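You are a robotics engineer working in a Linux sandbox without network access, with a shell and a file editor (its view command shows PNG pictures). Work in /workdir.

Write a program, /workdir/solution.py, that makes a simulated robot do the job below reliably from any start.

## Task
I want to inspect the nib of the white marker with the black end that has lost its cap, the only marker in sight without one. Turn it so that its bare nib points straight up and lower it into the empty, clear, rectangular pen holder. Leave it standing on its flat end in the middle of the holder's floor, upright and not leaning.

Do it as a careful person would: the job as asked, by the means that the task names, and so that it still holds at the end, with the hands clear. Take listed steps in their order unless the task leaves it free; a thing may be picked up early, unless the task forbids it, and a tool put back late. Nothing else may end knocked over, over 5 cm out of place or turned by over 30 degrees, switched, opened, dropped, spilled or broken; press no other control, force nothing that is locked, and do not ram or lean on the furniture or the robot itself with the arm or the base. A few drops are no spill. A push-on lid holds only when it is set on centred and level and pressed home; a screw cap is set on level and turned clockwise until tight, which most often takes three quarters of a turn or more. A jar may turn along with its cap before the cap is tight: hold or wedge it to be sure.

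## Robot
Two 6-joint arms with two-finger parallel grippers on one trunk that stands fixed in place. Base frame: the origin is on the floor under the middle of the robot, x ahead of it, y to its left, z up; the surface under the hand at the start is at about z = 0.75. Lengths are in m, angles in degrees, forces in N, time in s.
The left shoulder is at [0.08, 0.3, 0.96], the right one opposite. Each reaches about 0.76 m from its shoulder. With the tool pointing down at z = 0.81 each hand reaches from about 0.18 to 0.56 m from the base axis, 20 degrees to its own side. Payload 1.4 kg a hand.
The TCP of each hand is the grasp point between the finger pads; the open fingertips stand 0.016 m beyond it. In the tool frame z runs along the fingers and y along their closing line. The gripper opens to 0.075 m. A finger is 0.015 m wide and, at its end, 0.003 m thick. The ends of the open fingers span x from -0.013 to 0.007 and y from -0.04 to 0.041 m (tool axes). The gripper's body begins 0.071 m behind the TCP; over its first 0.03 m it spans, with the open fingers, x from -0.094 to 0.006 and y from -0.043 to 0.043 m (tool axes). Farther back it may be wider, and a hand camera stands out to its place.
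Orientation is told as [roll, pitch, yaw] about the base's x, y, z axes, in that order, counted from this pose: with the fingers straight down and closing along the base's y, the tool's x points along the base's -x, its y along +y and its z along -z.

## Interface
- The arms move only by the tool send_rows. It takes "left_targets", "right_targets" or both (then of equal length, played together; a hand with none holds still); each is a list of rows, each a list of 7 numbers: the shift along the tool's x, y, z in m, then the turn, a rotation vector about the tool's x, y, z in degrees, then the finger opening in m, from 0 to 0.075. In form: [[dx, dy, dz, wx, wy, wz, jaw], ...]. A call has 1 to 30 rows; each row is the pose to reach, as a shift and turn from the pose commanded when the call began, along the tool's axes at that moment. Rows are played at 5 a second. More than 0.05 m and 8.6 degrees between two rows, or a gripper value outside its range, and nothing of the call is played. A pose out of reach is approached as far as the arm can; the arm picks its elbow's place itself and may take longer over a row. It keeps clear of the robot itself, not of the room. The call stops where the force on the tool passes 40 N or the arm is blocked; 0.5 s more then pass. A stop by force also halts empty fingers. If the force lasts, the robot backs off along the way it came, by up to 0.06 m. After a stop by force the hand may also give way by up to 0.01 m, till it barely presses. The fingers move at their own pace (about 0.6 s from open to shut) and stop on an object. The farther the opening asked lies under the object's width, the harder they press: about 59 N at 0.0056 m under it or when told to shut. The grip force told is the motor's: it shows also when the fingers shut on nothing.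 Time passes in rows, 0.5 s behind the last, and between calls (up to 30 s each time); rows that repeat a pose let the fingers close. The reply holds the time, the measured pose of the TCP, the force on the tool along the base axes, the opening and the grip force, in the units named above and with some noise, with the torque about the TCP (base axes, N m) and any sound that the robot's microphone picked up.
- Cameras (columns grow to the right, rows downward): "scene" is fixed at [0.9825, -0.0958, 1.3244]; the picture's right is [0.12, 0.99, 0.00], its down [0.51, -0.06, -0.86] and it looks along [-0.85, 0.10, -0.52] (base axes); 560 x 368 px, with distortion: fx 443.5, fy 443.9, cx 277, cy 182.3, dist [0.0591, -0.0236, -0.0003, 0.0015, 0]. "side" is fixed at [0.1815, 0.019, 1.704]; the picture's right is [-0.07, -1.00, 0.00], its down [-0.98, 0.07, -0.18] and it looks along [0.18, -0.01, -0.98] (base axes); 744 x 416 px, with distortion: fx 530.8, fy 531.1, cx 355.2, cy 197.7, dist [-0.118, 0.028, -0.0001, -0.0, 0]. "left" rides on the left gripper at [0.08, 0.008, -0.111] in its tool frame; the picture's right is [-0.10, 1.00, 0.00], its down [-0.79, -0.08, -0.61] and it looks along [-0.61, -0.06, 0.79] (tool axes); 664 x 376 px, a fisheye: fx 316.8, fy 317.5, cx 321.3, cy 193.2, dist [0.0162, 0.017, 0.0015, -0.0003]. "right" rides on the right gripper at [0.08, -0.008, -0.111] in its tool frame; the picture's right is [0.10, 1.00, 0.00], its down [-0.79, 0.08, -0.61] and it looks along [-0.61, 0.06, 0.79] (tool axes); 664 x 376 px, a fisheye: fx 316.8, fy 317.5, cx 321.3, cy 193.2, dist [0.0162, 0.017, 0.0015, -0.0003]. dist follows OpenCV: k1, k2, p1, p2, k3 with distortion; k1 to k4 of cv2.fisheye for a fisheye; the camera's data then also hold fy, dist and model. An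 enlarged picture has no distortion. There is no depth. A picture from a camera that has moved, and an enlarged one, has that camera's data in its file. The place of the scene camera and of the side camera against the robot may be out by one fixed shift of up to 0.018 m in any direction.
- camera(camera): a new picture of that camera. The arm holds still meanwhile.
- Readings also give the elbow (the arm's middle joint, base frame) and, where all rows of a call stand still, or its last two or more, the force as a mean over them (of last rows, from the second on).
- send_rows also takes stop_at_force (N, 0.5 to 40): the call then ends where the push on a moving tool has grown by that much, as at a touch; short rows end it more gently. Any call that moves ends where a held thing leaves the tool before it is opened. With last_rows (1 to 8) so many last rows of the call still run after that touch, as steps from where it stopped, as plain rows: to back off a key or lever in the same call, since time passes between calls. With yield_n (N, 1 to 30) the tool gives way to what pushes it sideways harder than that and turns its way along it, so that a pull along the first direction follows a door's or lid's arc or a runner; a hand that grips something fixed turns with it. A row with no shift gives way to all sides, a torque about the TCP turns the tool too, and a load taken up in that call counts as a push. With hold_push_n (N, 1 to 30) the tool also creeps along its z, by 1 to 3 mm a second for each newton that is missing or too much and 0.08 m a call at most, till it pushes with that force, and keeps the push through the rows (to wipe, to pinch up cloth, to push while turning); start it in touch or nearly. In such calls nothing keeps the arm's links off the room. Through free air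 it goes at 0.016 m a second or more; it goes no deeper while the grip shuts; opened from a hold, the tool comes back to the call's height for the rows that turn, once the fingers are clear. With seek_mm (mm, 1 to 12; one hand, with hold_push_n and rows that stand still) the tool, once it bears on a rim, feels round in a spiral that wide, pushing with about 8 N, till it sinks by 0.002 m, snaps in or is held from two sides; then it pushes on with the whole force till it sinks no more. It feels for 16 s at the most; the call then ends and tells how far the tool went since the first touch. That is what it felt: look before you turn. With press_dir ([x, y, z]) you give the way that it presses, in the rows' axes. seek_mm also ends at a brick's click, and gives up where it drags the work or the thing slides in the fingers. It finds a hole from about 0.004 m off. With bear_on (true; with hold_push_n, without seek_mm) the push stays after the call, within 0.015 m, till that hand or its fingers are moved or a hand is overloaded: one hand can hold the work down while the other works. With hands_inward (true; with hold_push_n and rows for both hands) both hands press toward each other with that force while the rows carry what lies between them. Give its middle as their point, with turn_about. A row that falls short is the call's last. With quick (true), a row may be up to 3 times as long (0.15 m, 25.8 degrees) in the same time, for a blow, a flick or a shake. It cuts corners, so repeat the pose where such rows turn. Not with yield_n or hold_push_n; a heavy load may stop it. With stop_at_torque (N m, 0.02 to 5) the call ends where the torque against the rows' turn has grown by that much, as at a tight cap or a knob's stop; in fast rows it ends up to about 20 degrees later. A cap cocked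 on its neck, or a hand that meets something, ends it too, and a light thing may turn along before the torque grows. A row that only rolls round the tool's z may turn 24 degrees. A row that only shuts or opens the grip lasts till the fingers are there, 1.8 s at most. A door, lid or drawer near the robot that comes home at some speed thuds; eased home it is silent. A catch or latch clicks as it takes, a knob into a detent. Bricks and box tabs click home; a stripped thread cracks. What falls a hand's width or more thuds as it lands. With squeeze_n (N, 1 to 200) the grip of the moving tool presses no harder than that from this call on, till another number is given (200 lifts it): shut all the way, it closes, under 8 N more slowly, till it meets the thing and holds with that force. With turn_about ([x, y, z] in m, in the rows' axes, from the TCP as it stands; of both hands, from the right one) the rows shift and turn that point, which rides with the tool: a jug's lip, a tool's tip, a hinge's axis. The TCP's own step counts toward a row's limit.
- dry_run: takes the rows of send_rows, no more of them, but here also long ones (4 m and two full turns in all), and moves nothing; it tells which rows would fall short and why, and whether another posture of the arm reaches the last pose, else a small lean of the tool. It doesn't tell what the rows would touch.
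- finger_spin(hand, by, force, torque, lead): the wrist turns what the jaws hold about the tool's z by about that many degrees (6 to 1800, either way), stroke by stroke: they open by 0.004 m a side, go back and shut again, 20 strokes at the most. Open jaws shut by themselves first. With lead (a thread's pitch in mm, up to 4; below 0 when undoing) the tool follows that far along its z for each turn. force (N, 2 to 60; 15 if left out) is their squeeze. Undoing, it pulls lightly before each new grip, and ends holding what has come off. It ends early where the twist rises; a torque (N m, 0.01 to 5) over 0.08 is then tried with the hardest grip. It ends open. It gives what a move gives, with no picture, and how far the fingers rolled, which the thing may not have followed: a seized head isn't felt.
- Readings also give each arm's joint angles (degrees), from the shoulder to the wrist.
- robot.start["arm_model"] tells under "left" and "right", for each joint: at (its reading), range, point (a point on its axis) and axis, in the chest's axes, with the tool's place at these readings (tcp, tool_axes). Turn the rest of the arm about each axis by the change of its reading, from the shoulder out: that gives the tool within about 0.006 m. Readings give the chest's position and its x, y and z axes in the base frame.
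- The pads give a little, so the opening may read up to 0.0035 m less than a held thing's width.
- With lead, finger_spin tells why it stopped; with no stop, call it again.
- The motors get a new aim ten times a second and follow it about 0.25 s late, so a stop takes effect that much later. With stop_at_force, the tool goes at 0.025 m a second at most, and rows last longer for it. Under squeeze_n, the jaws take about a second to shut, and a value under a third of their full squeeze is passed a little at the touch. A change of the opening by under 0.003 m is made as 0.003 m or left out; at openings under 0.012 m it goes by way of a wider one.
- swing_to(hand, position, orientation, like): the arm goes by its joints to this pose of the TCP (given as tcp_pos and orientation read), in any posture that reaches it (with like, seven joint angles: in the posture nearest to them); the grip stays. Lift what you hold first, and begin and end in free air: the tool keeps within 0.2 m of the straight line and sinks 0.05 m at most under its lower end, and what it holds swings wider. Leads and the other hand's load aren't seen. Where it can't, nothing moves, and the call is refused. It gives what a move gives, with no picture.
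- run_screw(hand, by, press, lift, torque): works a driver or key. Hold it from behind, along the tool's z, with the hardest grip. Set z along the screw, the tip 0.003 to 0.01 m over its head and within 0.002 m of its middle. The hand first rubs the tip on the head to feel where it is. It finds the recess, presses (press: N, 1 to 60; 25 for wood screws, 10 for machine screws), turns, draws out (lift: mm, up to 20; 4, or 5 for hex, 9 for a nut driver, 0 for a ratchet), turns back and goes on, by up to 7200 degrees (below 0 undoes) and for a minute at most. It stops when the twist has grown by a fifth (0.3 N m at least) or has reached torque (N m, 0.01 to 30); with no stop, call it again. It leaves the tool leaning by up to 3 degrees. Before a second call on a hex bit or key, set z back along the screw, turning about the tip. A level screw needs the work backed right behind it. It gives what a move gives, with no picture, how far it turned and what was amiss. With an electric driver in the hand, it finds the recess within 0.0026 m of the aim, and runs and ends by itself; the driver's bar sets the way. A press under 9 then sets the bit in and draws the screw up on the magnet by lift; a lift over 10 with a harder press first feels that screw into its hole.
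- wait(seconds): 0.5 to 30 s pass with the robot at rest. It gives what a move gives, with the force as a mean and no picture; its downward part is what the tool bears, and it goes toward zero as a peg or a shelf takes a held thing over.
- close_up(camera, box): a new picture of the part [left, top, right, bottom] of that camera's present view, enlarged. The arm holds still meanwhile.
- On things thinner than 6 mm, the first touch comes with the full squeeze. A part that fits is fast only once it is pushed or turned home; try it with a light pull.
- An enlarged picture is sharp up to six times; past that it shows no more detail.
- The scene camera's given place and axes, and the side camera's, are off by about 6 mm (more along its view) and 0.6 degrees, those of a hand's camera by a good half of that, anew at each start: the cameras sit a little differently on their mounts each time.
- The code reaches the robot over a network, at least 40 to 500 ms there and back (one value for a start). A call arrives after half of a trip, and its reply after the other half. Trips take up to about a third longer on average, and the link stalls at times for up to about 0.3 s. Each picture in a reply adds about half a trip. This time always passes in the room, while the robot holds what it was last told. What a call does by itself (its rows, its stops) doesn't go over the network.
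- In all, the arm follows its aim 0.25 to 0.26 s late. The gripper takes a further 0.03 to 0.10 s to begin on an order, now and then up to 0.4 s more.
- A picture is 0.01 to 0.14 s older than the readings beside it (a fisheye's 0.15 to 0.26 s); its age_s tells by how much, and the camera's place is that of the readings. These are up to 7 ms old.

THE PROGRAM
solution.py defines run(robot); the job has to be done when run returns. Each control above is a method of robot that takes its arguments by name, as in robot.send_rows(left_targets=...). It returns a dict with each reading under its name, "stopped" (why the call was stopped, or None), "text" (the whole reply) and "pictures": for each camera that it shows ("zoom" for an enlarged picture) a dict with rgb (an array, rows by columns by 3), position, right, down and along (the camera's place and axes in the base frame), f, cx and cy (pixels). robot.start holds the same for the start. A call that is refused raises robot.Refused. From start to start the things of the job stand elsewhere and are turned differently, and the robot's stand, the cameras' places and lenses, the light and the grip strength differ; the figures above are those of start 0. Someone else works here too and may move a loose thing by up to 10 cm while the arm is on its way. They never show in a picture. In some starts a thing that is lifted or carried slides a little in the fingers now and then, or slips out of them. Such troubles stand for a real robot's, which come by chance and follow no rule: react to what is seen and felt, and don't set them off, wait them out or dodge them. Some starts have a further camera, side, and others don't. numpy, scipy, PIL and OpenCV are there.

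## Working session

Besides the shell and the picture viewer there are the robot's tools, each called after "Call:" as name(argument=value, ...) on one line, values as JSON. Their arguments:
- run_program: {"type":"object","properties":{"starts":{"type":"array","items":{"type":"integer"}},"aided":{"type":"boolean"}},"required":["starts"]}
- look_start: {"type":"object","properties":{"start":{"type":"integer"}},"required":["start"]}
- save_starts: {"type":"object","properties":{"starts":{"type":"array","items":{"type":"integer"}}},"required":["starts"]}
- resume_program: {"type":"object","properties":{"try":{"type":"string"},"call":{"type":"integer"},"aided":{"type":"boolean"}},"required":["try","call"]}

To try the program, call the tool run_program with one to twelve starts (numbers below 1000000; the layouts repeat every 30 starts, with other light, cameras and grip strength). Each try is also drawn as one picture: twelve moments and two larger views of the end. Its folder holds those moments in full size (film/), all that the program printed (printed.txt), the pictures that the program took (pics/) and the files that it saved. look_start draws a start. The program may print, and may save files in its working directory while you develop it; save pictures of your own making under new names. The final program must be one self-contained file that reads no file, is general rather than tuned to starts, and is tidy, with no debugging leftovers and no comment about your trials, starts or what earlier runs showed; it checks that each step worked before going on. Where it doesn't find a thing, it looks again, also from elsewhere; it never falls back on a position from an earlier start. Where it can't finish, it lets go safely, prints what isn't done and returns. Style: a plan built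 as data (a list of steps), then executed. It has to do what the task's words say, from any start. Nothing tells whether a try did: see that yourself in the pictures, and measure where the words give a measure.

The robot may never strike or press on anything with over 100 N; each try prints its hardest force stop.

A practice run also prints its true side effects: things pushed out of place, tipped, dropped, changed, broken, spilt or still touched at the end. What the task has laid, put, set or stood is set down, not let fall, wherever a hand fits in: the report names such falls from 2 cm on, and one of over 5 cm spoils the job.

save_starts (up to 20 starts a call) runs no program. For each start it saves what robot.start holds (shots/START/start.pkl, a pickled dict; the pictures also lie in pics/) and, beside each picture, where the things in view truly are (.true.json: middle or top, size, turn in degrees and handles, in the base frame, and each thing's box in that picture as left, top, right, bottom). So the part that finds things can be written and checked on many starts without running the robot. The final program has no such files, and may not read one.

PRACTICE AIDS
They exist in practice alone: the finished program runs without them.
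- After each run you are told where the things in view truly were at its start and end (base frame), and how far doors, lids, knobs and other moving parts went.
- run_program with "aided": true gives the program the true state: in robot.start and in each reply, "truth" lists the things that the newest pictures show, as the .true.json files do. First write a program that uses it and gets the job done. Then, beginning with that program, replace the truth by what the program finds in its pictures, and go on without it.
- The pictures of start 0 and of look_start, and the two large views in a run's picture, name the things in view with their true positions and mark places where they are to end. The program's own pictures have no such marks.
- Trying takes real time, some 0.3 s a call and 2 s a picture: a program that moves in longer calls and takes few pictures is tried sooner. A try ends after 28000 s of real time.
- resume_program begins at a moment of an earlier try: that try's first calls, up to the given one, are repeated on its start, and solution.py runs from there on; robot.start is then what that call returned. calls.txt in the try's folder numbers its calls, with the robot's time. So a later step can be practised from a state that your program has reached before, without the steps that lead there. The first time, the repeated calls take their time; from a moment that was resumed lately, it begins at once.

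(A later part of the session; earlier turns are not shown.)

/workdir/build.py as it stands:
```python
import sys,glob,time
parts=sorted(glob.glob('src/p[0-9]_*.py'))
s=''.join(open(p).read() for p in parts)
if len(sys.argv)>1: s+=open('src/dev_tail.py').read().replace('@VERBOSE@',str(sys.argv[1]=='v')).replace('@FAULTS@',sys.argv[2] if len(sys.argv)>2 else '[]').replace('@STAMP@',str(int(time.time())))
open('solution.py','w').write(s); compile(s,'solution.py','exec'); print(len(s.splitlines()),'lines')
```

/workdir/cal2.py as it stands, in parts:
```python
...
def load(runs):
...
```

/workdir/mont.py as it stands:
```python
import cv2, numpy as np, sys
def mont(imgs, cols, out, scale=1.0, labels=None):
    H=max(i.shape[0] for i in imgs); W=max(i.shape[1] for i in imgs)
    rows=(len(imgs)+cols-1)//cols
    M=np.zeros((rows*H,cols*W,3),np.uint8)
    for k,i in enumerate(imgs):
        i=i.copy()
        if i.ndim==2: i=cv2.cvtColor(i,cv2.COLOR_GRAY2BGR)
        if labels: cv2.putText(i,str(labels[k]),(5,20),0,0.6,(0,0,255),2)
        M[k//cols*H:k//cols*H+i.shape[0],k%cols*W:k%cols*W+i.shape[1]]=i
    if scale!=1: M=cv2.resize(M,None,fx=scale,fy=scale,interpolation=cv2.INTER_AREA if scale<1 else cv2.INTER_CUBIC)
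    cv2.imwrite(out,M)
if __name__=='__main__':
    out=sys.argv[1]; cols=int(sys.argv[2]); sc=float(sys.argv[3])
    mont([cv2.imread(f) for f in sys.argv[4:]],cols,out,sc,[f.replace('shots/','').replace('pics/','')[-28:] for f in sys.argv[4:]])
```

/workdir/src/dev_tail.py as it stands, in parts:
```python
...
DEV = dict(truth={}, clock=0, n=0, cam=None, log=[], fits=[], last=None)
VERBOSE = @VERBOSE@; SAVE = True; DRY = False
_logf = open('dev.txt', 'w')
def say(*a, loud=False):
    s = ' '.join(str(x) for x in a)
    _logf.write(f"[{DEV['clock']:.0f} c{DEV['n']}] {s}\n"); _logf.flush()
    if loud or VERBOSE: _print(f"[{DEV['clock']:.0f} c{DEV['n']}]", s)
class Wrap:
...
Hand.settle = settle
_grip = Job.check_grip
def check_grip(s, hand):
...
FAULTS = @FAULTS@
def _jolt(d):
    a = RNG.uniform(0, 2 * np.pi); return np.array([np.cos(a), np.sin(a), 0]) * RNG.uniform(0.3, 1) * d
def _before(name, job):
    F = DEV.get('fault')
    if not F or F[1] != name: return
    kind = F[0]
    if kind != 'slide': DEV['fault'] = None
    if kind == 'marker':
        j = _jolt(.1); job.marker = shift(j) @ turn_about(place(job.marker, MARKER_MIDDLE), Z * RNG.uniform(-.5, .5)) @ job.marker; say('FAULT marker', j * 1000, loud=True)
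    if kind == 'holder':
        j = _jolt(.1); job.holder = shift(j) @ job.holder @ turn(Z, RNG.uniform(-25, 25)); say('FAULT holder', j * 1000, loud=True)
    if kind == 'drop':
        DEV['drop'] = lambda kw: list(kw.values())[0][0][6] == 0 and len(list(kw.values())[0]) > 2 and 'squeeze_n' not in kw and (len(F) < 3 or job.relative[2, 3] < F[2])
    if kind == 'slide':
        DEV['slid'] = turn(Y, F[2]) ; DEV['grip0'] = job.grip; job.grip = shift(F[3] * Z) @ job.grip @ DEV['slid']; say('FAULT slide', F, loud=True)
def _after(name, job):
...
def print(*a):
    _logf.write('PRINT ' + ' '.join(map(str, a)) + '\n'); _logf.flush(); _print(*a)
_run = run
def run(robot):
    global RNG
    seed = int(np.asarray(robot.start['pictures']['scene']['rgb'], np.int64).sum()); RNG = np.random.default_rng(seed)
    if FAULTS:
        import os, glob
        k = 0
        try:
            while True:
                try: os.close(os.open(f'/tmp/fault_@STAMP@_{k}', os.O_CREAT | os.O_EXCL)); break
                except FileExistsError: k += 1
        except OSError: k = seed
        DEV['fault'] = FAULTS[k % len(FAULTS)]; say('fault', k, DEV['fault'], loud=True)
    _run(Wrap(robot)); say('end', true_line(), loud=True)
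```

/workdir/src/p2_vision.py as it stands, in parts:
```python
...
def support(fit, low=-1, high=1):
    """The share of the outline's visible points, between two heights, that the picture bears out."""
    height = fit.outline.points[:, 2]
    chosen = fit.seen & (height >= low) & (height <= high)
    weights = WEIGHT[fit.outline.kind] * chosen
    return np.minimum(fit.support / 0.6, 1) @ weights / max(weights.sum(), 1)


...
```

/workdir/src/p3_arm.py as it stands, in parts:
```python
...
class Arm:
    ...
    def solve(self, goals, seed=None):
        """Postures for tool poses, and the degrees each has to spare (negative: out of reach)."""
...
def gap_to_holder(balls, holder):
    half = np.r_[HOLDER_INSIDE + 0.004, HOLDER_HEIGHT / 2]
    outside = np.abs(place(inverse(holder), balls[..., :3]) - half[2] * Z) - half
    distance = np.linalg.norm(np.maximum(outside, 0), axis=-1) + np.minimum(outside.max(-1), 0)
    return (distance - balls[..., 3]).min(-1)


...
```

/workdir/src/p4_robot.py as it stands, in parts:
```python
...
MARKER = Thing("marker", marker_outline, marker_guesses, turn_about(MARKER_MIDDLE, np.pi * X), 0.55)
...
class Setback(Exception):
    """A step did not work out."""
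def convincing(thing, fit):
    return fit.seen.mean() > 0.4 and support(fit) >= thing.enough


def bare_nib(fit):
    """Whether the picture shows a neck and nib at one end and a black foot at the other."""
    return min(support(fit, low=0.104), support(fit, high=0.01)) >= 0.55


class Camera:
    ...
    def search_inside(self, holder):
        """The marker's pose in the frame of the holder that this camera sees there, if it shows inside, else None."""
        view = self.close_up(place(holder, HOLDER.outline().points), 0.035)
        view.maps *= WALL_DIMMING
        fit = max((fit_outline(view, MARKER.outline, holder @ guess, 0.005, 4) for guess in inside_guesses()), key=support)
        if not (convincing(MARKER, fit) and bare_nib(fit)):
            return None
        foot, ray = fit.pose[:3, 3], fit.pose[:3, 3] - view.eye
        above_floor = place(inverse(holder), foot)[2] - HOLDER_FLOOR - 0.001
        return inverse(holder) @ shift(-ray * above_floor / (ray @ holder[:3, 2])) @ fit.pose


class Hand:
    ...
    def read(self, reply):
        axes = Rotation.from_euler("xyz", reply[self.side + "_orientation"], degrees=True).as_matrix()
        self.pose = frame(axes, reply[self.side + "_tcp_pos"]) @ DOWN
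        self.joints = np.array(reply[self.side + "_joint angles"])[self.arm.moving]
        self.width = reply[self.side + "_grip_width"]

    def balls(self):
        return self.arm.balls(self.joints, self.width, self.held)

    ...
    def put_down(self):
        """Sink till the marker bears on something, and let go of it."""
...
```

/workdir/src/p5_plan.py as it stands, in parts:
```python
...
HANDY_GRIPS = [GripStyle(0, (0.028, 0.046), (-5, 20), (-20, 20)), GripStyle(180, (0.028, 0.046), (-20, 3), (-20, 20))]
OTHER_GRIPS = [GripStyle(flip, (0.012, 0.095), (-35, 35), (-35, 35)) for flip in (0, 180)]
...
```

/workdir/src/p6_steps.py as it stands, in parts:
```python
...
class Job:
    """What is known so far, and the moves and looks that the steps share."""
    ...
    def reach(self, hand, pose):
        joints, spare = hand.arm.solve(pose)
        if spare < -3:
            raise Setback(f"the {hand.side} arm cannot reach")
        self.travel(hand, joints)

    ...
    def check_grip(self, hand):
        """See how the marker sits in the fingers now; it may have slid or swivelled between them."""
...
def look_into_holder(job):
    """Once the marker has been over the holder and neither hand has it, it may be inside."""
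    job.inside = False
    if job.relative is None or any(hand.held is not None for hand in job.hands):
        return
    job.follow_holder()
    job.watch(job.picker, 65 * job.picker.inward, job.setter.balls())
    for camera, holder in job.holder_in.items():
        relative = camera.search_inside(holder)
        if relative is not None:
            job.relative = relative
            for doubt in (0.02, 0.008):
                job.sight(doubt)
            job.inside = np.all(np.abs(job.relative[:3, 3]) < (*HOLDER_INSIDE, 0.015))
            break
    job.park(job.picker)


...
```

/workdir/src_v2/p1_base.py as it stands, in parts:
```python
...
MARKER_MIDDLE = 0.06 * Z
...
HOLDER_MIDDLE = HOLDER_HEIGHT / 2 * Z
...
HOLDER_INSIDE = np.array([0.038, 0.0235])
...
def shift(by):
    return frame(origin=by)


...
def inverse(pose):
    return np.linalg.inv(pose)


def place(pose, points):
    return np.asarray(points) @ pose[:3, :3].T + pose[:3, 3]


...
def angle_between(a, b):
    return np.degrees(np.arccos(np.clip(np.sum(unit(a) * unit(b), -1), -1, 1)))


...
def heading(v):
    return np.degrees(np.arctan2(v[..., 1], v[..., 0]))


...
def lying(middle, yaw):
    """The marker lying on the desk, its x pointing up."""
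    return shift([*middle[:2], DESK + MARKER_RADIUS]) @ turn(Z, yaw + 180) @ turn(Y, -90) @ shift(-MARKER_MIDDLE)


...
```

```bash
cd /workdir && grep -A14 "inside scene" runs/022_start27/dev.txt | grep -v "want pos" | cut -c1-200 | head -16; echo ======; grep -B26 "came down off" runs/022_start26/dev.txt | grep -v "want pos" | cut -c1-210
```

```text
[113 c56]   inside scene [-30.2  21.2   4. ] mid [-32.4  17.5  67.9] tilt 4 TRUE mid [-232.  -841.8 -741. ] tilt 90 hyaw -60.0 (c56)
      fit c57 left H sup 0.89 seen 1.00 moved [0.  0.2 0.4] [-0. -0.  0.] t 0.5
      fit c57 left M sup 0.72 seen 1.00 moved [ 17.7 -16.8 -15.8] [-1.3  3.2 -3.8] t 1.4 nib 0.66 foot 0.39
[113 c57]     left mid [-10.1  24.3  50.6] axis [-1.9  0.5] sd [4.2 1.  2.3 3.9 0.8]
      fit c58 scene H sup 0.93 seen 1.00 moved [0.4 0.3 0.5] [ 0.  0. -0.] t 0.3
      fit c58 scene M sup 0.57 seen 1.00 moved [ 0.1 -0.3  2.3] [ 1.  -1.9  0. ] t 1.1 nib 0.59 foot 0.49
[113 c58]     scene mid [-32.2  17.4  70.4] axis [-2.1 -5.4] sd [1.1 5.7 7.  0.6 3.5]
[113 c58] sight foot [-29.9  23.4   6.4] (pred [-30.2  21.2   4. ]) mid [-31.9  19.1  70.2] axis [-1.9 -3.9] (pred [-2.  -3.3]) TRUE mid [-232.  -841.8 -741. ] tilt 90 hyaw -60.0 (c58)
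      fit c59 left H sup 0.90 seen 1.00 moved [0.1 0.2 0.4] [-0. -0.  0.] t 0.6
      fit c59 left M sup 0.57 seen 1.00 moved [12.3 -8.3 -0.5] [-6.1  2.2 -1. ] t 0.2 nib 0.14 foot 0.41
[113 c59]     left mid [-18.9  26.   69.2] axis [-6.2  1.1] sd [4.  0.9 2.1 3.8 0.8]
      fit c60 scene H sup 0.94 seen 1.00 moved [0.2 0.3 0.2] [-0.   0.  -0.1] t 0.2
      fit c60 scene M sup 0.51 seen 1.00 moved [ 3.4  1.4 -3. ] [ 0.3 -2.3  0. ] t 0.1 nib 0.51 foot 0.46
[113 c60]     scene None
[113 c60] sight foot [-15.3  25.4   6.5] (pred [-29.9  23.4   6.4]) mid [-19.9  26.1  70.4] axis [-4.1  0.7] (pred [-1.9 -3.9]) TRUE mid [-232.  -841.8 -741. ] tilt 90 hyaw -60.0 (c60)
--
======
    c130 right rows 2 pos [ 459.3 -190.5  870.7] w 16.0 F [-1.2 -0.4  0.2] q [ 13.1  14.7 119.2   9.4  82.1  -9.2]
    c131 right rows 2 pos [ 457.9 -190.8  870.1] w 16.0 F [-0.3  0.  -0.4] q [ 13.1  14.7 119.1   9.8  82.1  -8.7]
    c132 right rows 2 pos [ 458.6 -191.   871. ] w 16.0 F [-1.4 -1.3 -2.1] q [ 13.2  14.7 119.    9.9  82.3  -8.8]
    c133 right rows 2 pos [ 459.  -190.6  871.5] w 16.0 F [ 1.1  1.5 -1.8] q [ 13.2  14.7 119.    9.8  82.2  -9. ]
[283 c133]   settle right calls 5 miss [-0.5 -0.1 -1.5] 0.3 lead [1.3 0.2 1.4]
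      fit c134 left H sup 0.79 seen 1.00 moved [-0.1  0.9  0.2] [-0.1 -0.   0.2] t 0.3
      fit c134 left B sup 0.92 seen 1.00 moved [-0.2  0.2  0.2] [1.5 0.3 0.1] t 0.1 nib 0.00 foot 0.99
[283 c134]     left mid [-1.   0.3 78.7] axis [-1.1 -1.1] sd [3.6 3.5 2.7 3.3 3.1]
      fit c135 right H sup 0.70 seen 0.89 moved [-2.6 -0.6  1.2] [ 1.2 -2.2 -0.9] t 0.2
      fit c135 right M sup 0.88 seen 1.00 moved [-0.  -0.  -0.1] [-0.6  0.1  0. ] t 0.2 nib 0.99 foot 0.81
[283 c135]     right mid [ 1.8 -2.1 77.2] axis [ 2.7 -1.6] sd [2.6 2.3 2.4 2.8 2.4]
[283 c135] sight foot [-1.4 -0.1 13.5] (pred [-0.5  0.8 14.5]) mid [-1.   0.2 77.5] axis [0.4 0.3] (pred [ 0.1 -0.2]) TRUE mid [-0.4  0.9 78. ] tilt 0 hyaw 68.0 (c135)
[283 c135] == set_down
    c136 right rows 5 pos [ 460.2 -190.3  867.6] w 16.0 F [-0.6  0.1  0.9] q [ 13.   15.3 119.    9.1  81.9  -8.6]
      fit c137 left H sup 0.73 seen 1.00 moved [-0.1  1.2  0.3] [-0.1 -0.   0.3] t 0.2
      fit c137 left B sup 0.86 seen 1.00 moved [1.5 1.2 0.8] [-0.3  3.4 -0.1] t 0.1 nib 0.00 foot 0.87
[286 c137]     left mid [ 2.3 -3.5 74.3] axis [ 1.9 -2.7] sd [3.4 3.3 2.6 3.2 3.2]
      fit c138 right H sup 0.69 seen 0.89 moved [-2.2 -2.6 -0.7] [ 0.4 -2.7 -0.8] t 0.2
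      fit c138 right M sup 0.85 seen 1.00 moved [ 0.4  0.3 -0.1] [-0.3  0.7  0. ] t 0.1 nib 0.98 foot 0.71
[286 c138]     right mid [ 3.9 -2.7 74. ] axis [ 2.3 -2.7] sd [2.6 2.2 2.4 2.8 2.4]
[286 c138] sight foot [ 0.9  0.4 10.6] (pred [-0.7 -1.1  9.6]) mid [ 3.3 -2.3 74.5] axis [ 2.1 -2.5] (pred [0.4 0.3]) TRUE mid [ 0.9  0.4 75. ] tilt 0 hyaw 68.0 (c138)
PRINT Could not stand it on the holder's floor: the marker came down off the middle or leaning.
```

```bash
cd /workdir && cat > eyes.py <<'EOF'
import pickle,sys,glob
exec(open('src/p1_base.py').read())
np.set_printoptions(precision=1,suppress=True,linewidth=200)
for run in sys.argv[1:]:
    F=[f for f in pickle.load(open(f'{run}/fits.pkl','rb')) if f['step']=='set_down' and f['kind']=='H']
    out={}
    for f in F:
        e=f['eye']-place(f['pose'],HOLDER_MIDDLE); out[f['cam']]=f"{f['cam']} az {heading(e):.0f} el {90-angle_between(e,Z):.0f} d {np.linalg.norm(e)*1000:.0f} sup {f['sup']:.2f}"
    print(run,' | '.join(out.values()))
EOF
python3 eyes.py runs/022_start{14,23,26} runs/020_*; python3 mont.py view/m.png 4 0.55 runs/022_start26/o13{4,5,7,8}*.jpg
```

```text
runs/022_start14 left az 110 el 22 d 302 sup 0.73 | scene az 31 el 52 d 809 sup 0.88 | right az -153 el 31 d 164 sup 0.72
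runs/022_start23 left az 107 el 29 d 290 sup 0.76 | scene az 24 el 48 d 755 sup 0.86 | right az -153 el 30 d 165 sup 0.67
runs/022_start26 left az 111 el 22 d 298 sup 0.77 | right az -153 el 35 d 158 sup 0.65
runs/020_start1012 left az 109 el 23 d 317 sup 0.74 | scene az 44 el 51 d 1222 sup 0.78 | right az -150 el 27 d 165 sup 0.74
runs/020_start20423 left az 109 el 29 d 288 sup 0.77 | scene az 8 el 57 d 766 sup 0.78 | right az -151 el 32 d 168 sup 0.71
runs/020_start310466 left az 109 el 21 d 311 sup 0.76 | right az -151 el 31 d 155 sup 0.70
runs/020_start500127 left az 110 el 23 d 309 sup 0.76 | right az -153 el 36 d 164 sup 0.63
runs/020_start77725 left az 110 el 26 d 283 sup 0.80 | right az -151 el 33 d 170 sup 0.61
runs/020_start864208 left az 108 el 24 d 314 sup 0.79 | scene az 54 el 53 d 853 sup 0.69 | right az -150 el 33 d 160 sup 0.82
```

View /workdir/view/m.png

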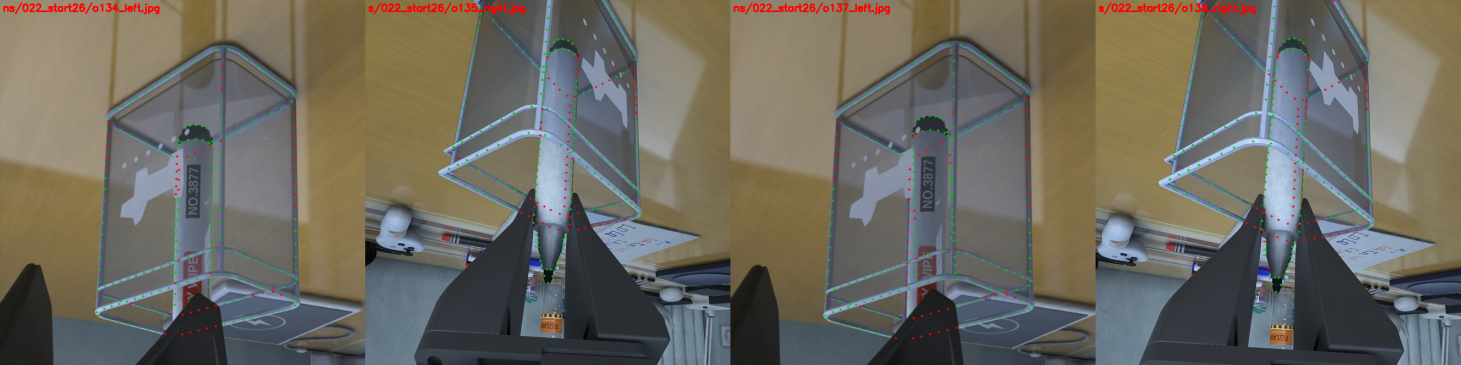

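```bash
cd /workdir && python3 - <<'EOF'
p='src/p4_robot.py'; s=open(p).read()
s=s.replace("        if not (convincing(MARKER, fit) and bare_nib(fit)):\n            return None\n        foot, ray","        if support(fit) < 0.7 or not bare_nib(fit):\n            return None\n        foot, ray")
open(p,'w').write(s)
p='src/p6_steps.py'; s=open(p).read()
s=s.replace("< (*HOLDER_INSIDE, 0.015))","< (*HOLDER_INSIDE - 0.003, 0.015))")
open(p,'w').write(s)
p='src/dev_tail.py'; s=open(p).read()
s=s.replace('''    if kind == 'slide':
''','''    if kind == 'relay':
        h = job.picker; job.check_grip(h)
        for _ in range(300):
            mid = place(job.home, MARKER_MIDDLE) + _jolt(F[2]); yaw = RNG.uniform(*F[3])
            pose = shift(0.025 * Z) @ lying(mid, yaw) @ inverse(h.held); q, sp = h.arm.solve(pose)
            if sp > 3 and mid[0] > .36 and mid[0] < job.home[0, 3] + 0.0 and gap_to_holder(h.arm.balls(q, 0.04, h.held), job.holder) > 0.02: break
        say('FAULT relay', mid * 1000, yaw, loud=True); job.reach(h, pose); h.put_down(); raise Setback('injected')
    if kind == 'slide':
''')
s=s.replace('''    _run(Wrap(robot))''','''    if NOSIDE: robot.start['pictures'].pop('side', None)
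    _run(Wrap(robot))''')
s=s.replace("SAVE = True;","SAVE = True; NOSIDE = @NOSIDE@;")
s=s.replace('''_grip = Job.check_grip''','''_pick = plan_pick
def plan_pick(hand, marker, holder, style):
    r = _pick(hand, marker, holder, style)
    if r is not None: say('grip', hand.side, style.flip, 'other' if style in OTHER_GRIPS else 'handy', f"h {place(r, 0.011*Z)[2]*1000:.0f} z {r[:3,2]*100}", loud=bool(FAULTS))
    return r
_grip = Job.check_grip''')
open(p,'w').write(s)
p='build.py'; s=open(p).read()
s=s.replace(".replace('@STAMP@'",".replace('@NOSIDE@',str('n' in sys.argv[1])).replace('@STAMP@'")
open(p,'w').write(s)
EOF
python3 build.py qn "[('relay','turn_upright',0.1,(-40,40)),('relay','turn_upright',0.1,(60,120)),('relay','turn_upright',0.1,(-120,-60)),('relay','turn_upright',0.1,(120,240))]"
```

```text
1456 lines
```

Call:
run_program(starts=[28,29,30,32], aided=true)

```text
start 28: the program ran to its end; ended at 118 s after 84 calls; force stops 0; side effects: none; picture: runs/023_start28/film.png
truly, at the start (base frame, m): black dry-wipe marker middle [0.507, 0.137, 0.758], turned -167.0 degrees; pen holder middle [0.449, -0.104, 0.801], turned -86.0 degrees; right desk drawer middle [0.579, -0.12, 0.652], slid to 0.0 (shut 0.0, open 0.32); charging pad middle [0.7, -0.435, 0.754], turned -90.0 degrees; scale tare key middle [0.723, 0.385, 0.766], slid to -0.0 (shut 0.0, open 0.002); scale power key middle [0.738, 0.496, 0.766], slid to -0.0 (shut 0.0, open 0.002); left desk drawer middle [0.579, 0.6, 0.652], slid to 0.0 (shut 0.0, open 0.32); exercise book's left page middle [0.789, 0.149, 0.754], its own corners [[0.677, 0.204, 0.753], [0.694, 0.067, 0.752], [0.902, 0.094, 0.752], [0.885, 0.23, 0.756]], 100% lying open; exercise book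 cover middle [0.79, 0.147, 0.752], turned to 0.0 degrees (shut 180.0, open 0.0); desk scale middle [0.806, 0.43, 0.759], turned -98.0 degrees
truly, at the end (base frame, m): black dry-wipe marker middle [0.451, -0.102, 0.817], turned 111.0 degrees; pen holder middle [0.449, -0.104, 0.801], turned -86.0 degrees; scale tare key middle [0.723, 0.385, 0.766], slid to -0.0 (shut 0.0, open 0.002); charging pad middle [0.7, -0.435, 0.754], turned -90.0 degrees
truly, parts that move: right desk drawer slides from 0 (shut) to 320 (open) mm: 0 at the start, 0 to 0 on the way, 0 at the end; scale tare key slides from 0 (shut) to 2 (open) mm: -0 at the start, -0 to -0 on the way, -0 at the end; scale power key slides from 0 (shut) to 2 (open) mm: -0 at the start, -0 to -0 on the way, -0 at the end; left desk drawer slides from 0 (shut) to 320 (open) mm: 0 at the start, 0 to 0 on the way, 0 at the end; exercise book cover turns from 180 (shut) to 0 (open) degrees: 0 at the start, 0 to 0 on the way, 0 at the end
[0 c0] fault 0 ('relay', 'turn_upright', 0.1, (-40, 40))
[0 c12] grip left 0 handy h 43 z [-97.7  -0.3 -21.5]
[28 c26] FAULT relay [478.1  79.8 758.3] 10.182724194553352
Could not turn it nib up: the left arm cannot reach.
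The marker stands nib up in the middle of the pen holder.
[118 c84] end TRUE mid [-1.9  2.1 67. ] tilt 0 hyaw -86.0 (c84)

start 29: the program ran to its end; ended at 148 s after 113 calls; force stops 0; side effects: none; picture: runs/023_start29/film.png
truly, at the start (base frame, m): black dry-wipe marker middle [0.457, 0.087, 0.758], turned -167.0 degrees; pen holder middle [0.484, -0.135, 0.801], turned 85.0 degrees; scale tare key middle [0.673, 0.335, 0.766], slid to -0.0 (shut 0.0, open 0.002); charging pad middle [0.65, -0.485, 0.754], turned -90.0 degrees; scale power key middle [0.688, 0.446, 0.766], slid to -0.0 (shut 0.0, open 0.002); desk scale middle [0.756, 0.38, 0.759], turned -98.0 degrees; exercise book's left page middle [0.739, 0.099, 0.754], its own corners [[0.627, 0.154, 0.753], [0.644, 0.017, 0.752], [0.852, 0.044, 0.752], [0.835, 0.18, 0.756]], 100% lying open; exercise book cover middle [0.74, 0.097, 0.752], turned to 0.0 degrees (shut 180.0, open 0.0); charging pad lead middle [0.751, -0.528, 0.752]
truly, at the end (base frame, m): black dry-wipe marker middle [0.485, -0.134, 0.817], turned -63.0 degrees; pen holder middle [0.484, -0.135, 0.801], turned 85.0 degrees; scale tare key middle [0.673, 0.335, 0.766], slid to -0.0 (shut 0.0, open 0.002); charging pad middle [0.65, -0.485, 0.754], turned -90.0 degrees; scale power key middle [0.688, 0.446, 0.766], slid to -0.0 (shut 0.0, open 0.002); desk scale middle [0.756, 0.38, 0.759], turned -98.0 degrees
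truly, parts that move: scale tare key slides from 0 (shut) to 2 (open) mm: -0 at the start, -0 to -0 on the way, -0 at the end; scale power key slides from 0 (shut) to 2 (open) mm: -0 at the start, -0 to -0 on the way, -0 at the end; exercise book cover turns from 180 (shut) to 0 (open) degrees: 0 at the start, 0 to 0 on the way, 0 at the end; controller back button slides from 0 (shut) to 2 (open) mm: -0 at the start, -0 to -0 on the way, -0 at the end; controller pairing button slides from 0 (shut) to 2 (open) mm: -0 at the start, -0 to -0 on the way, -0 at the end; thumb stick turns from 0 (shut) to 20 (open) degrees: 0 at the start, 0 to 0 on the way, 0 at the end
[0 c0] fault 2 ('relay', 'turn_upright', 0.1, (-120, -60))
[0 c7] grip left 0 handy h 42 z [-100.     0.1   -1.6]
[25 c24] FAULT relay [419.   65.4 758.3] -117.91007667167207
Could not turn it nib up: injected.
[48 c39] grip left 0 handy h 42 z [-100.    -0.1    0.4]
The marker stands nib up in the middle of the pen holder.
[148 c113] end TRUE mid [ 1.1 -0.9 67. ] tilt 0 hyaw 85.0 (c113)

start 30: the program ran to its end; ended at 156 s after 102 calls; force stops 0; side effects: none; picture: runs/023_start30/film.png
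truly, at the start (base frame, m): black dry-wipe marker middle [0.457, 0.087, 0.758], turned -167.0 degrees; pen holder middle [0.388, -0.131, 0.801], turned -145.0 degrees; scale tare key middle [0.673, 0.335, 0.766], slid to -0.0 (shut 0.0, open 0.002); charging pad middle [0.65, -0.485, 0.754], turned -90.0 degrees; scale power key middle [0.688, 0.446, 0.766], slid to -0.0 (shut 0.0, open 0.002); desk scale middle [0.756, 0.38, 0.759], turned -98.0 degrees; exercise book's left page middle [0.739, 0.099, 0.754], its own corners [[0.627, 0.154, 0.753], [0.644, 0.017, 0.752], [0.852, 0.044, 0.752], [0.835, 0.18, 0.756]], 100% lying open; exercise book cover middle [0.74, 0.097, 0.752], turned to 0.0 degrees (shut 180.0, open 0.0); charging pad lead middle [0.751, -0.528, 0.752]
truly, at the end (base frame, m): black dry-wipe marker middle [0.389, -0.13, 0.817], turned 67.0 degrees; pen holder middle [0.388, -0.131, 0.801], turned -145.0 degrees; scale tare key middle [0.673, 0.335, 0.766], slid to -0.0 (shut 0.0, open 0.002); scale power key middle [0.688, 0.446, 0.766], slid to -0.0 (shut 0.0, open 0.002); charging pad middle [0.65, -0.485, 0.754], turned -90.0 degrees; desk scale middle [0.756, 0.38, 0.759], turned -98.0 degrees
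truly, parts that move: scale tare key slides from 0 (shut) to 2 (open) mm: -0 at the start, -0 to -0 on the way, -0 at the end; scale power key slides from 0 (shut) to 2 (open) mm: -0 at the start, -0 to -0 on the way, -0 at the end; exercise book cover turns from 180 (shut) to 0 (open) degrees: 0 at the start, 0 to 0 on the way, 0 at the end
[0 c0] fault 3 ('relay', 'turn_upright', 0.1, (120, 240))
[0 c4] grip left 0 handy h 42 z [-100.    -0.2   -0.2]
[25 c20] FAULT relay [394.7  23.9 758.3] 239.1067890312679
Could not turn it nib up: injected.
[46 c35] grip left 0 handy h 42 z [-100.    -0.1    0.4]
The marker stands nib up in the middle of the pen holder.
[156 c102] end TRUE mid [-1.4 -0.2 67. ] tilt 0 hyaw -145.0 (c102)

start 32: the program ran to its end; ended at 236 s after 121 calls; force stops 0; side effects: none; picture: runs/023_start32/film.png
truly, at the start (base frame, m): black dry-wipe marker middle [0.457, 0.037, 0.758], turned -167.0 degrees; pen holder middle [0.436, -0.241, 0.801], turned -28.0 degrees; right desk drawer middle [0.529, -0.22, 0.652], slid to 0.0 (shut 0.0, open 0.32); scale tare key middle [0.673, 0.285, 0.766], slid to -0.0 (shut 0.0, open 0.002); scale power key middle [0.688, 0.396, 0.766], slid to -0.0 (shut 0.0, open 0.002); left desk drawer middle [0.529, 0.5, 0.652], slid to 0.0 (shut 0.0, open 0.32); charging pad middle [0.65, -0.535, 0.754], turned -90.0 degrees; desk scale middle [0.756, 0.33, 0.759], turned -98.0 degrees; exercise book's right page middle [0.757, -0.09, 0.754], its own corners [[0.644, -0.034, 0.752], [0.661, -0.171, 0.754], [0.87, -0.145, 0.753], [0.852, -0.008, 0.752]], 100% lying open; exercise book middle [0.757, -0.091, 0.752], turned -83.0 degrees; exercise book's left page middle [0.739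, 0.049, 0.754], its own corners [[0.627, 0.104, 0.753], [0.644, -0.033, 0.752], [0.852, -0.006, 0.752], [0.835, 0.13, 0.756]], 100% lying open; exercise book cover middle [0.74, 0.047, 0.752], turned to 0.0 degrees (shut 180.0, open 0.0)
truly, at the end (base frame, m): black dry-wipe marker middle [0.438, -0.241, 0.817], turned 114.0 degrees; pen holder middle [0.436, -0.241, 0.801], turned -28.0 degrees; scale tare key middle [0.673, 0.285, 0.766], slid to -0.0 (shut 0.0, open 0.002); scale power key middle [0.688, 0.396, 0.766], slid to -0.0 (shut 0.0, open 0.002); right desk drawer middle [0.529, -0.22, 0.652], slid to 0.0 (shut 0.0, open 0.32); desk scale middle [0.756, 0.33, 0.759], turned -98.0 degrees; charging pad middle [0.65, -0.535, 0.754], turned -90.0 degrees
truly, parts that move: right desk drawer slides from 0 (shut) to 320 (open) mm: 0 at the start, 0 to 0 on the way, 0 at the end; scale tare key slides from 0 (shut) to 2 (open) mm: -0 at the start, -0 to -0 on the way, -0 at the end; scale power key slides from 0 (shut) to 2 (open) mm: -0 at the start, -0 to -0 on the way, -0 at the end; left desk drawer slides from 0 (shut) to 320 (open) mm: 0 at the start, 0 to 0 on the way, 0 at the end; exercise book cover turns from 180 (shut) to 0 (open) degrees: 0 at the start, 0 to 0 on the way, 0 at the end
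[0 c0] fault 1 ('relay', 'turn_upright', 0.1, (60, 120))
[0 c6] grip left 0 handy h 43 z [-99.5  -1.1 -10.3]
[30 c19] FAULT relay [429.2  59.6 758.3] 83.05760817336726
Could not turn it nib up: injected.
[86 c45] grip left 0 handy h 42 z [-100.    -0.1    0.4]
The marker stands nib up in the middle of the pen holder.
[236 c121] end TRUE mid [ 1.8  0.9 67. ] tilt 0 hyaw -28.0 (c121)
```

```bash
cd /workdir && python3 - <<'EOF'
p='src/dev_tail.py'; s=open(p).read()
s=s.replace('''            mid = place(job.home, MARKER_MIDDLE) + _jolt(F[2]); yaw''','''            mid = place(job.home, MARKER_MIDDLE) + _jolt(F[2]) if F[2] > 0 else job.holder[:3, 3] + [-.02, -.12, 0] + _jolt(.04); yaw''')
s=s.replace('''        say('FAULT relay',''','''        if len(F) > 4: DEV['fault'] = F[:3] + F[4:]; HANDY_GRIPS.reverse()
        say('FAULT relay',''')
open(p,'w').write(s)
EOF
python3 build.py q "[('relay','turn_upright',0.06,(80,100),(-25,25)),('relay','turn_upright',0,(120,240))]"
```

```text
1457 lines
```

Call:
run_program(starts=[44,53,55,58], aided=true)

```text
start 44: the program ran to its end; ended at 151 s after 77 calls; force stops 0; side effects: none; picture: runs/024_start44/film.png
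truly, at the start (base frame, m): black dry-wipe marker middle [0.507, 0.037, 0.758], turned -167.0 degrees; pen holder middle [0.519, -0.075, 0.801], turned 83.0 degrees; right desk drawer middle [0.579, -0.22, 0.652], slid to 0.0 (shut 0.0, open 0.32); scale tare key middle [0.723, 0.285, 0.766], slid to -0.0 (shut 0.0, open 0.002); left desk drawer middle [0.579, 0.5, 0.652], slid to 0.0 (shut 0.0, open 0.32); scale power key middle [0.738, 0.396, 0.766], slid to -0.0 (shut 0.0, open 0.002); charging pad middle [0.7, -0.535, 0.754], turned -90.0 degrees; desk scale middle [0.806, 0.33, 0.759], turned -98.0 degrees
truly, at the end (base frame, m): black dry-wipe marker middle [0.521, -0.074, 0.817], turned 25.0 degrees; pen holder middle [0.519, -0.075, 0.801], turned 83.0 degrees; scale tare key middle [0.723, 0.285, 0.766], slid to -0.0 (shut 0.0, open 0.002); scale power key middle [0.738, 0.396, 0.766], slid to -0.0 (shut 0.0, open 0.002); right desk drawer middle [0.579, -0.22, 0.652], slid to 0.0 (shut 0.0, open 0.32)
truly, parts that move: right desk drawer slides from 0 (shut) to 320 (open) mm: 0 at the start, 0 to 0 on the way, 0 at the end; scale tare key slides from 0 (shut) to 2 (open) mm: -0 at the start, -0 to -0 on the way, -0 at the end; left desk drawer slides from 0 (shut) to 320 (open) mm: 0 at the start, 0 to 0 on the way, 0 at the end; scale power key slides from 0 (shut) to 2 (open) mm: -0 at the start, -0 to -0 on the way, -0 at the end; exercise book cover turns from 180 (shut) to 0 (open) degrees: 0 at the start, 0 to 0 on the way, 0 at the end
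[0 c0] fault 1 ('relay', 'turn_upright', 0, (120, 240))
[0 c4] grip left 0 handy h 43 z [-95.3  -9.1 -29. ]
[33 c18] FAULT relay [ 525.6 -194.2  750. ] 171.6382183087384
Could not turn it nib up: the left arm cannot reach.
The marker stands nib up in the middle of the pen holder.
[151 c77] end TRUE mid [ 1.2 -1.9 67. ] tilt 0 hyaw 83.0 (c77)

start 53: the program ran to its end; ended at 138 s after 77 calls; force stops 0; side effects: none; picture: runs/024_start53/film.png
truly, at the start (base frame, m): black dry-wipe marker middle [0.457, 0.087, 0.758], turned -167.0 degrees; pen holder middle [0.487, -0.058, 0.801], turned -168.0 degrees; scale tare key middle [0.673, 0.335, 0.766], slid to -0.0 (shut 0.0, open 0.002); charging pad middle [0.65, -0.485, 0.754], turned -90.0 degrees; scale power key middle [0.688, 0.446, 0.766], slid to -0.0 (shut 0.0, open 0.002); desk scale middle [0.756, 0.38, 0.759], turned -98.0 degrees; exercise book's left page middle [0.739, 0.099, 0.754], its own corners [[0.627, 0.154, 0.753], [0.644, 0.017, 0.752], [0.852, 0.044, 0.752], [0.835, 0.18, 0.756]], 100% lying open; exercise book cover middle [0.74, 0.097, 0.752], turned to 0.0 degrees (shut 180.0, open 0.0); charging pad lead middle [0.751, -0.528, 0.752]
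truly, at the end (base frame, m): black dry-wipe marker middle [0.487, -0.059, 0.817], turned 84.0 degrees; pen holder middle [0.487, -0.058, 0.801], turned -168.0 degrees; scale tare key middle [0.673, 0.335, 0.766], slid to -0.0 (shut 0.0, open 0.002); charging pad middle [0.65, -0.485, 0.754], turned -90.0 degrees; scale power key middle [0.688, 0.446, 0.766], slid to -0.0 (shut 0.0, open 0.002); desk scale middle [0.756, 0.38, 0.759], turned -98.0 degrees
truly, parts that move: scale tare key slides from 0 (shut) to 2 (open) mm: -0 at the start, -0 to -0 on the way, -0 at the end; scale power key slides from 0 (shut) to 2 (open) mm: -0 at the start, -0 to -0 on the way, -0 at the end; exercise book cover turns from 180 (shut) to 0 (open) degrees: 0 at the start, 0 to 0 on the way, 0 at the end
[0 c0] fault 3 ('relay', 'turn_upright', 0, (120, 240))
[0 c4] grip left 0 handy h 42 z [-99.9  -0.1  -4.8]
[23 c20] FAULT relay [ 450.9 -190.4  750. ] 148.99089514411247
Could not turn it nib up: the left arm cannot reach.
The marker stands nib up in the middle of the pen holder.
[138 c77] end TRUE mid [ 0.2  1.  67. ] tilt 0 hyaw -168.0 (c77)

start 55: the program ran to its end; ended at 170 s after 108 calls; force stops 0; side effects: none; picture: runs/024_start55/film.png
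truly, at the start (base frame, m): black dry-wipe marker middle [0.457, 0.087, 0.758], turned -167.0 degrees; pen holder middle [0.51, -0.063, 0.801], turned 136.0 degrees; right desk drawer middle [0.529, -0.17, 0.652], slid to 0.0 (shut 0.0, open 0.32); scale tare key middle [0.673, 0.335, 0.766], slid to -0.0 (shut 0.0, open 0.002); charging pad middle [0.65, -0.485, 0.754], turned -90.0 degrees; scale power key middle [0.688, 0.446, 0.766], slid to -0.0 (shut 0.0, open 0.002); desk scale middle [0.756, 0.38, 0.759], turned -98.0 degrees; exercise book's left page middle [0.739, 0.099, 0.754], its own corners [[0.627, 0.154, 0.753], [0.644, 0.017, 0.752], [0.852, 0.044, 0.752], [0.835, 0.18, 0.756]], 100% lying open; exercise book cover middle [0.74, 0.097, 0.752], turned to 0.0 degrees (shut 180.0, open 0.0); charging pad lead middle [0.751, -0.528, 0.752]
truly, at the end (base frame, m): black dry-wipe marker middle [0.511, -0.062, 0.817], turned 82.0 degrees; pen holder middle [0.51, -0.063, 0.801], turned 136.0 degrees; scale tare key middle [0.673, 0.335, 0.766], slid to -0.0 (shut 0.0, open 0.002); scale power key middle [0.688, 0.446, 0.766], slid to -0.0 (shut 0.0, open 0.002); charging pad middle [0.65, -0.485, 0.754], turned -90.0 degrees; right desk drawer middle [0.529, -0.17, 0.652], slid to 0.0 (shut 0.0, open 0.32); desk scale middle [0.756, 0.38, 0.759], turned -98.0 degrees
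truly, parts that move: right desk drawer slides from 0 (shut) to 320 (open) mm: 0 at the start, 0 to 0 on the way, 0 at the end; scale tare key slides from 0 (shut) to 2 (open) mm: -0 at the start, -0 to -0 on the way, -0 at the end; scale power key slides from 0 (shut) to 2 (open) mm: -0 at the start, -0 to -0 on the way, -0 at the end; exercise book cover turns from 180 (shut) to 0 (open) degrees: 0 at the start, 0 to 0 on the way, 0 at the end; left desk drawer slides from 0 (shut) to 320 (open) mm: 0 at the start, 0 to 0 on the way, 0 at the end; controller back button slides from 0 (shut) to 2 (open) mm: -0 at the start, -0 to -0 on the way, -0 at the end; controller pairing button slides from 0 (shut) to 2 (open) mm: -0 at the start, -0 to -0 on the way, -0 at the end; thumb stick turns from 0 (shut) to 20 (open) degrees: 0 at the start, 0 to 0 on the way, 0 at the end
[0 c0] fault 0 ('relay', 'turn_upright', 0.06, (80, 100), (-25, 25))
[0 c4] grip left 0 handy h 42 z [-99.8  -1.   -5.9]
[23 c17] FAULT relay [450.9 118.1 758.3] 94.39028953515063
Could not turn it nib up: injected.
[49 c33] grip left 0 handy h 42 z [-99.7  -0.5  -8.1]
[78 c50] FAULT relay [469.7 106.5 758.3] -5.919864687356384
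Could not turn it nib up: the left arm cannot reach.
The marker stands nib up in the middle of the pen holder.
[170 c108] end TRUE mid [-0.  -1.4 67. ] tilt 0 hyaw 136.0 (c108)

start 58: the program ran to its end; ended at 258 s after 132 calls; force stops 0; side effects: none; picture: runs/024_start58/film.png
truly, at the start (base frame, m): black dry-wipe marker middle [0.507, 0.137, 0.758], turned -167.0 degrees; pen holder middle [0.449, -0.104, 0.801], turned -86.0 degrees; right desk drawer middle [0.579, -0.12, 0.652], slid to 0.0 (shut 0.0, open 0.32); charging pad middle [0.7, -0.435, 0.754], turned -90.0 degrees; scale tare key middle [0.723, 0.385, 0.766], slid to -0.0 (shut 0.0, open 0.002); scale power key middle [0.738, 0.496, 0.766], slid to -0.0 (shut 0.0, open 0.002); left desk drawer middle [0.579, 0.6, 0.652], slid to 0.0 (shut 0.0, open 0.32); exercise book's left page middle [0.789, 0.149, 0.754], its own corners [[0.677, 0.204, 0.753], [0.694, 0.067, 0.752], [0.902, 0.094, 0.752], [0.885, 0.23, 0.756]], 100% lying open; exercise book cover middle [0.79, 0.147, 0.752], turned to 0.0 degrees (shut 180.0, open 0.0); desk scale middle [0.806, 0.43, 0.759], turned -98.0 degrees
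truly, at the end (base frame, m): black dry-wipe marker middle [0.449, -0.105, 0.817], turned 16.0 degrees; pen holder middle [0.449, -0.104, 0.801], turned -87.0 degrees; scale tare key middle [0.723, 0.385, 0.766], slid to -0.0 (shut 0.0, open 0.002); charging pad middle [0.7, -0.435, 0.754], turned -90.0 degrees
truly, parts that move: right desk drawer slides from 0 (shut) to 320 (open) mm: 0 at the start, 0 to 0 on the way, 0 at the end; scale tare key slides from 0 (shut) to 2 (open) mm: -0 at the start, -0 to -0 on the way, -0 at the end; scale power key slides from 0 (shut) to 2 (open) mm: -0 at the start, -0 to -0 on the way, -0 at the end; left desk drawer slides from 0 (shut) to 320 (open) mm: 0 at the start, 0 to 0 on the way, 0 at the end; exercise book cover turns from 180 (shut) to 0 (open) degrees: 0 at the start, 0 to 0 on the way, 0 at the end
[0 c0] fault 2 ('relay', 'turn_upright', 0.06, (80, 100), (-25, 25))
[0 c4] grip left 0 handy h 43 z [-99.   -0.3 -14. ]
[33 c17] FAULT relay [513.9 175.4 758.3] 89.00547161663343
Could not turn it nib up: injected.
[63 c33] grip left 180 handy h 42 z [-99.9  -0.9  -5.2]
[88 c45] FAULT relay [450.6 120.7 758.3] -20.510558254348233
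Could not turn it nib up: injected.
[114 c60] grip left 180 handy h 42 z [-100.    -0.     0.3]
The marker stands nib up in the middle of the pen holder.
[258 c132] end TRUE mid [ 1.  -0.1 67. ] tilt 0 hyaw -87.0 (c132)
```

```bash
cd /workdir && python3 - <<'EOF'
p='src/dev_tail.py'; s=open(p).read()
s=s.replace('''    F = DEV.get('fault')
    if not F or F[1] != name: return
''','''    F = DEV.get('fault')
    if F and F[0] == 'relay' and F[2] == 0 and name == 'pick_up':
        h = job.picker = job.hands[1]; job.setter = job.hands[0]
        job.grip = next(g for g in (plan_pick(h, job.marker, job.holder, st) for st in HANDY_GRIPS + OTHER_GRIPS) if g is not None)
    if not F or F[1] != name: return
''')
open(p,'w').write(s)
EOF
python3 build.py q "[('relay','turn_upright',0,(100,260))]"
```

```text
1460 lines
```

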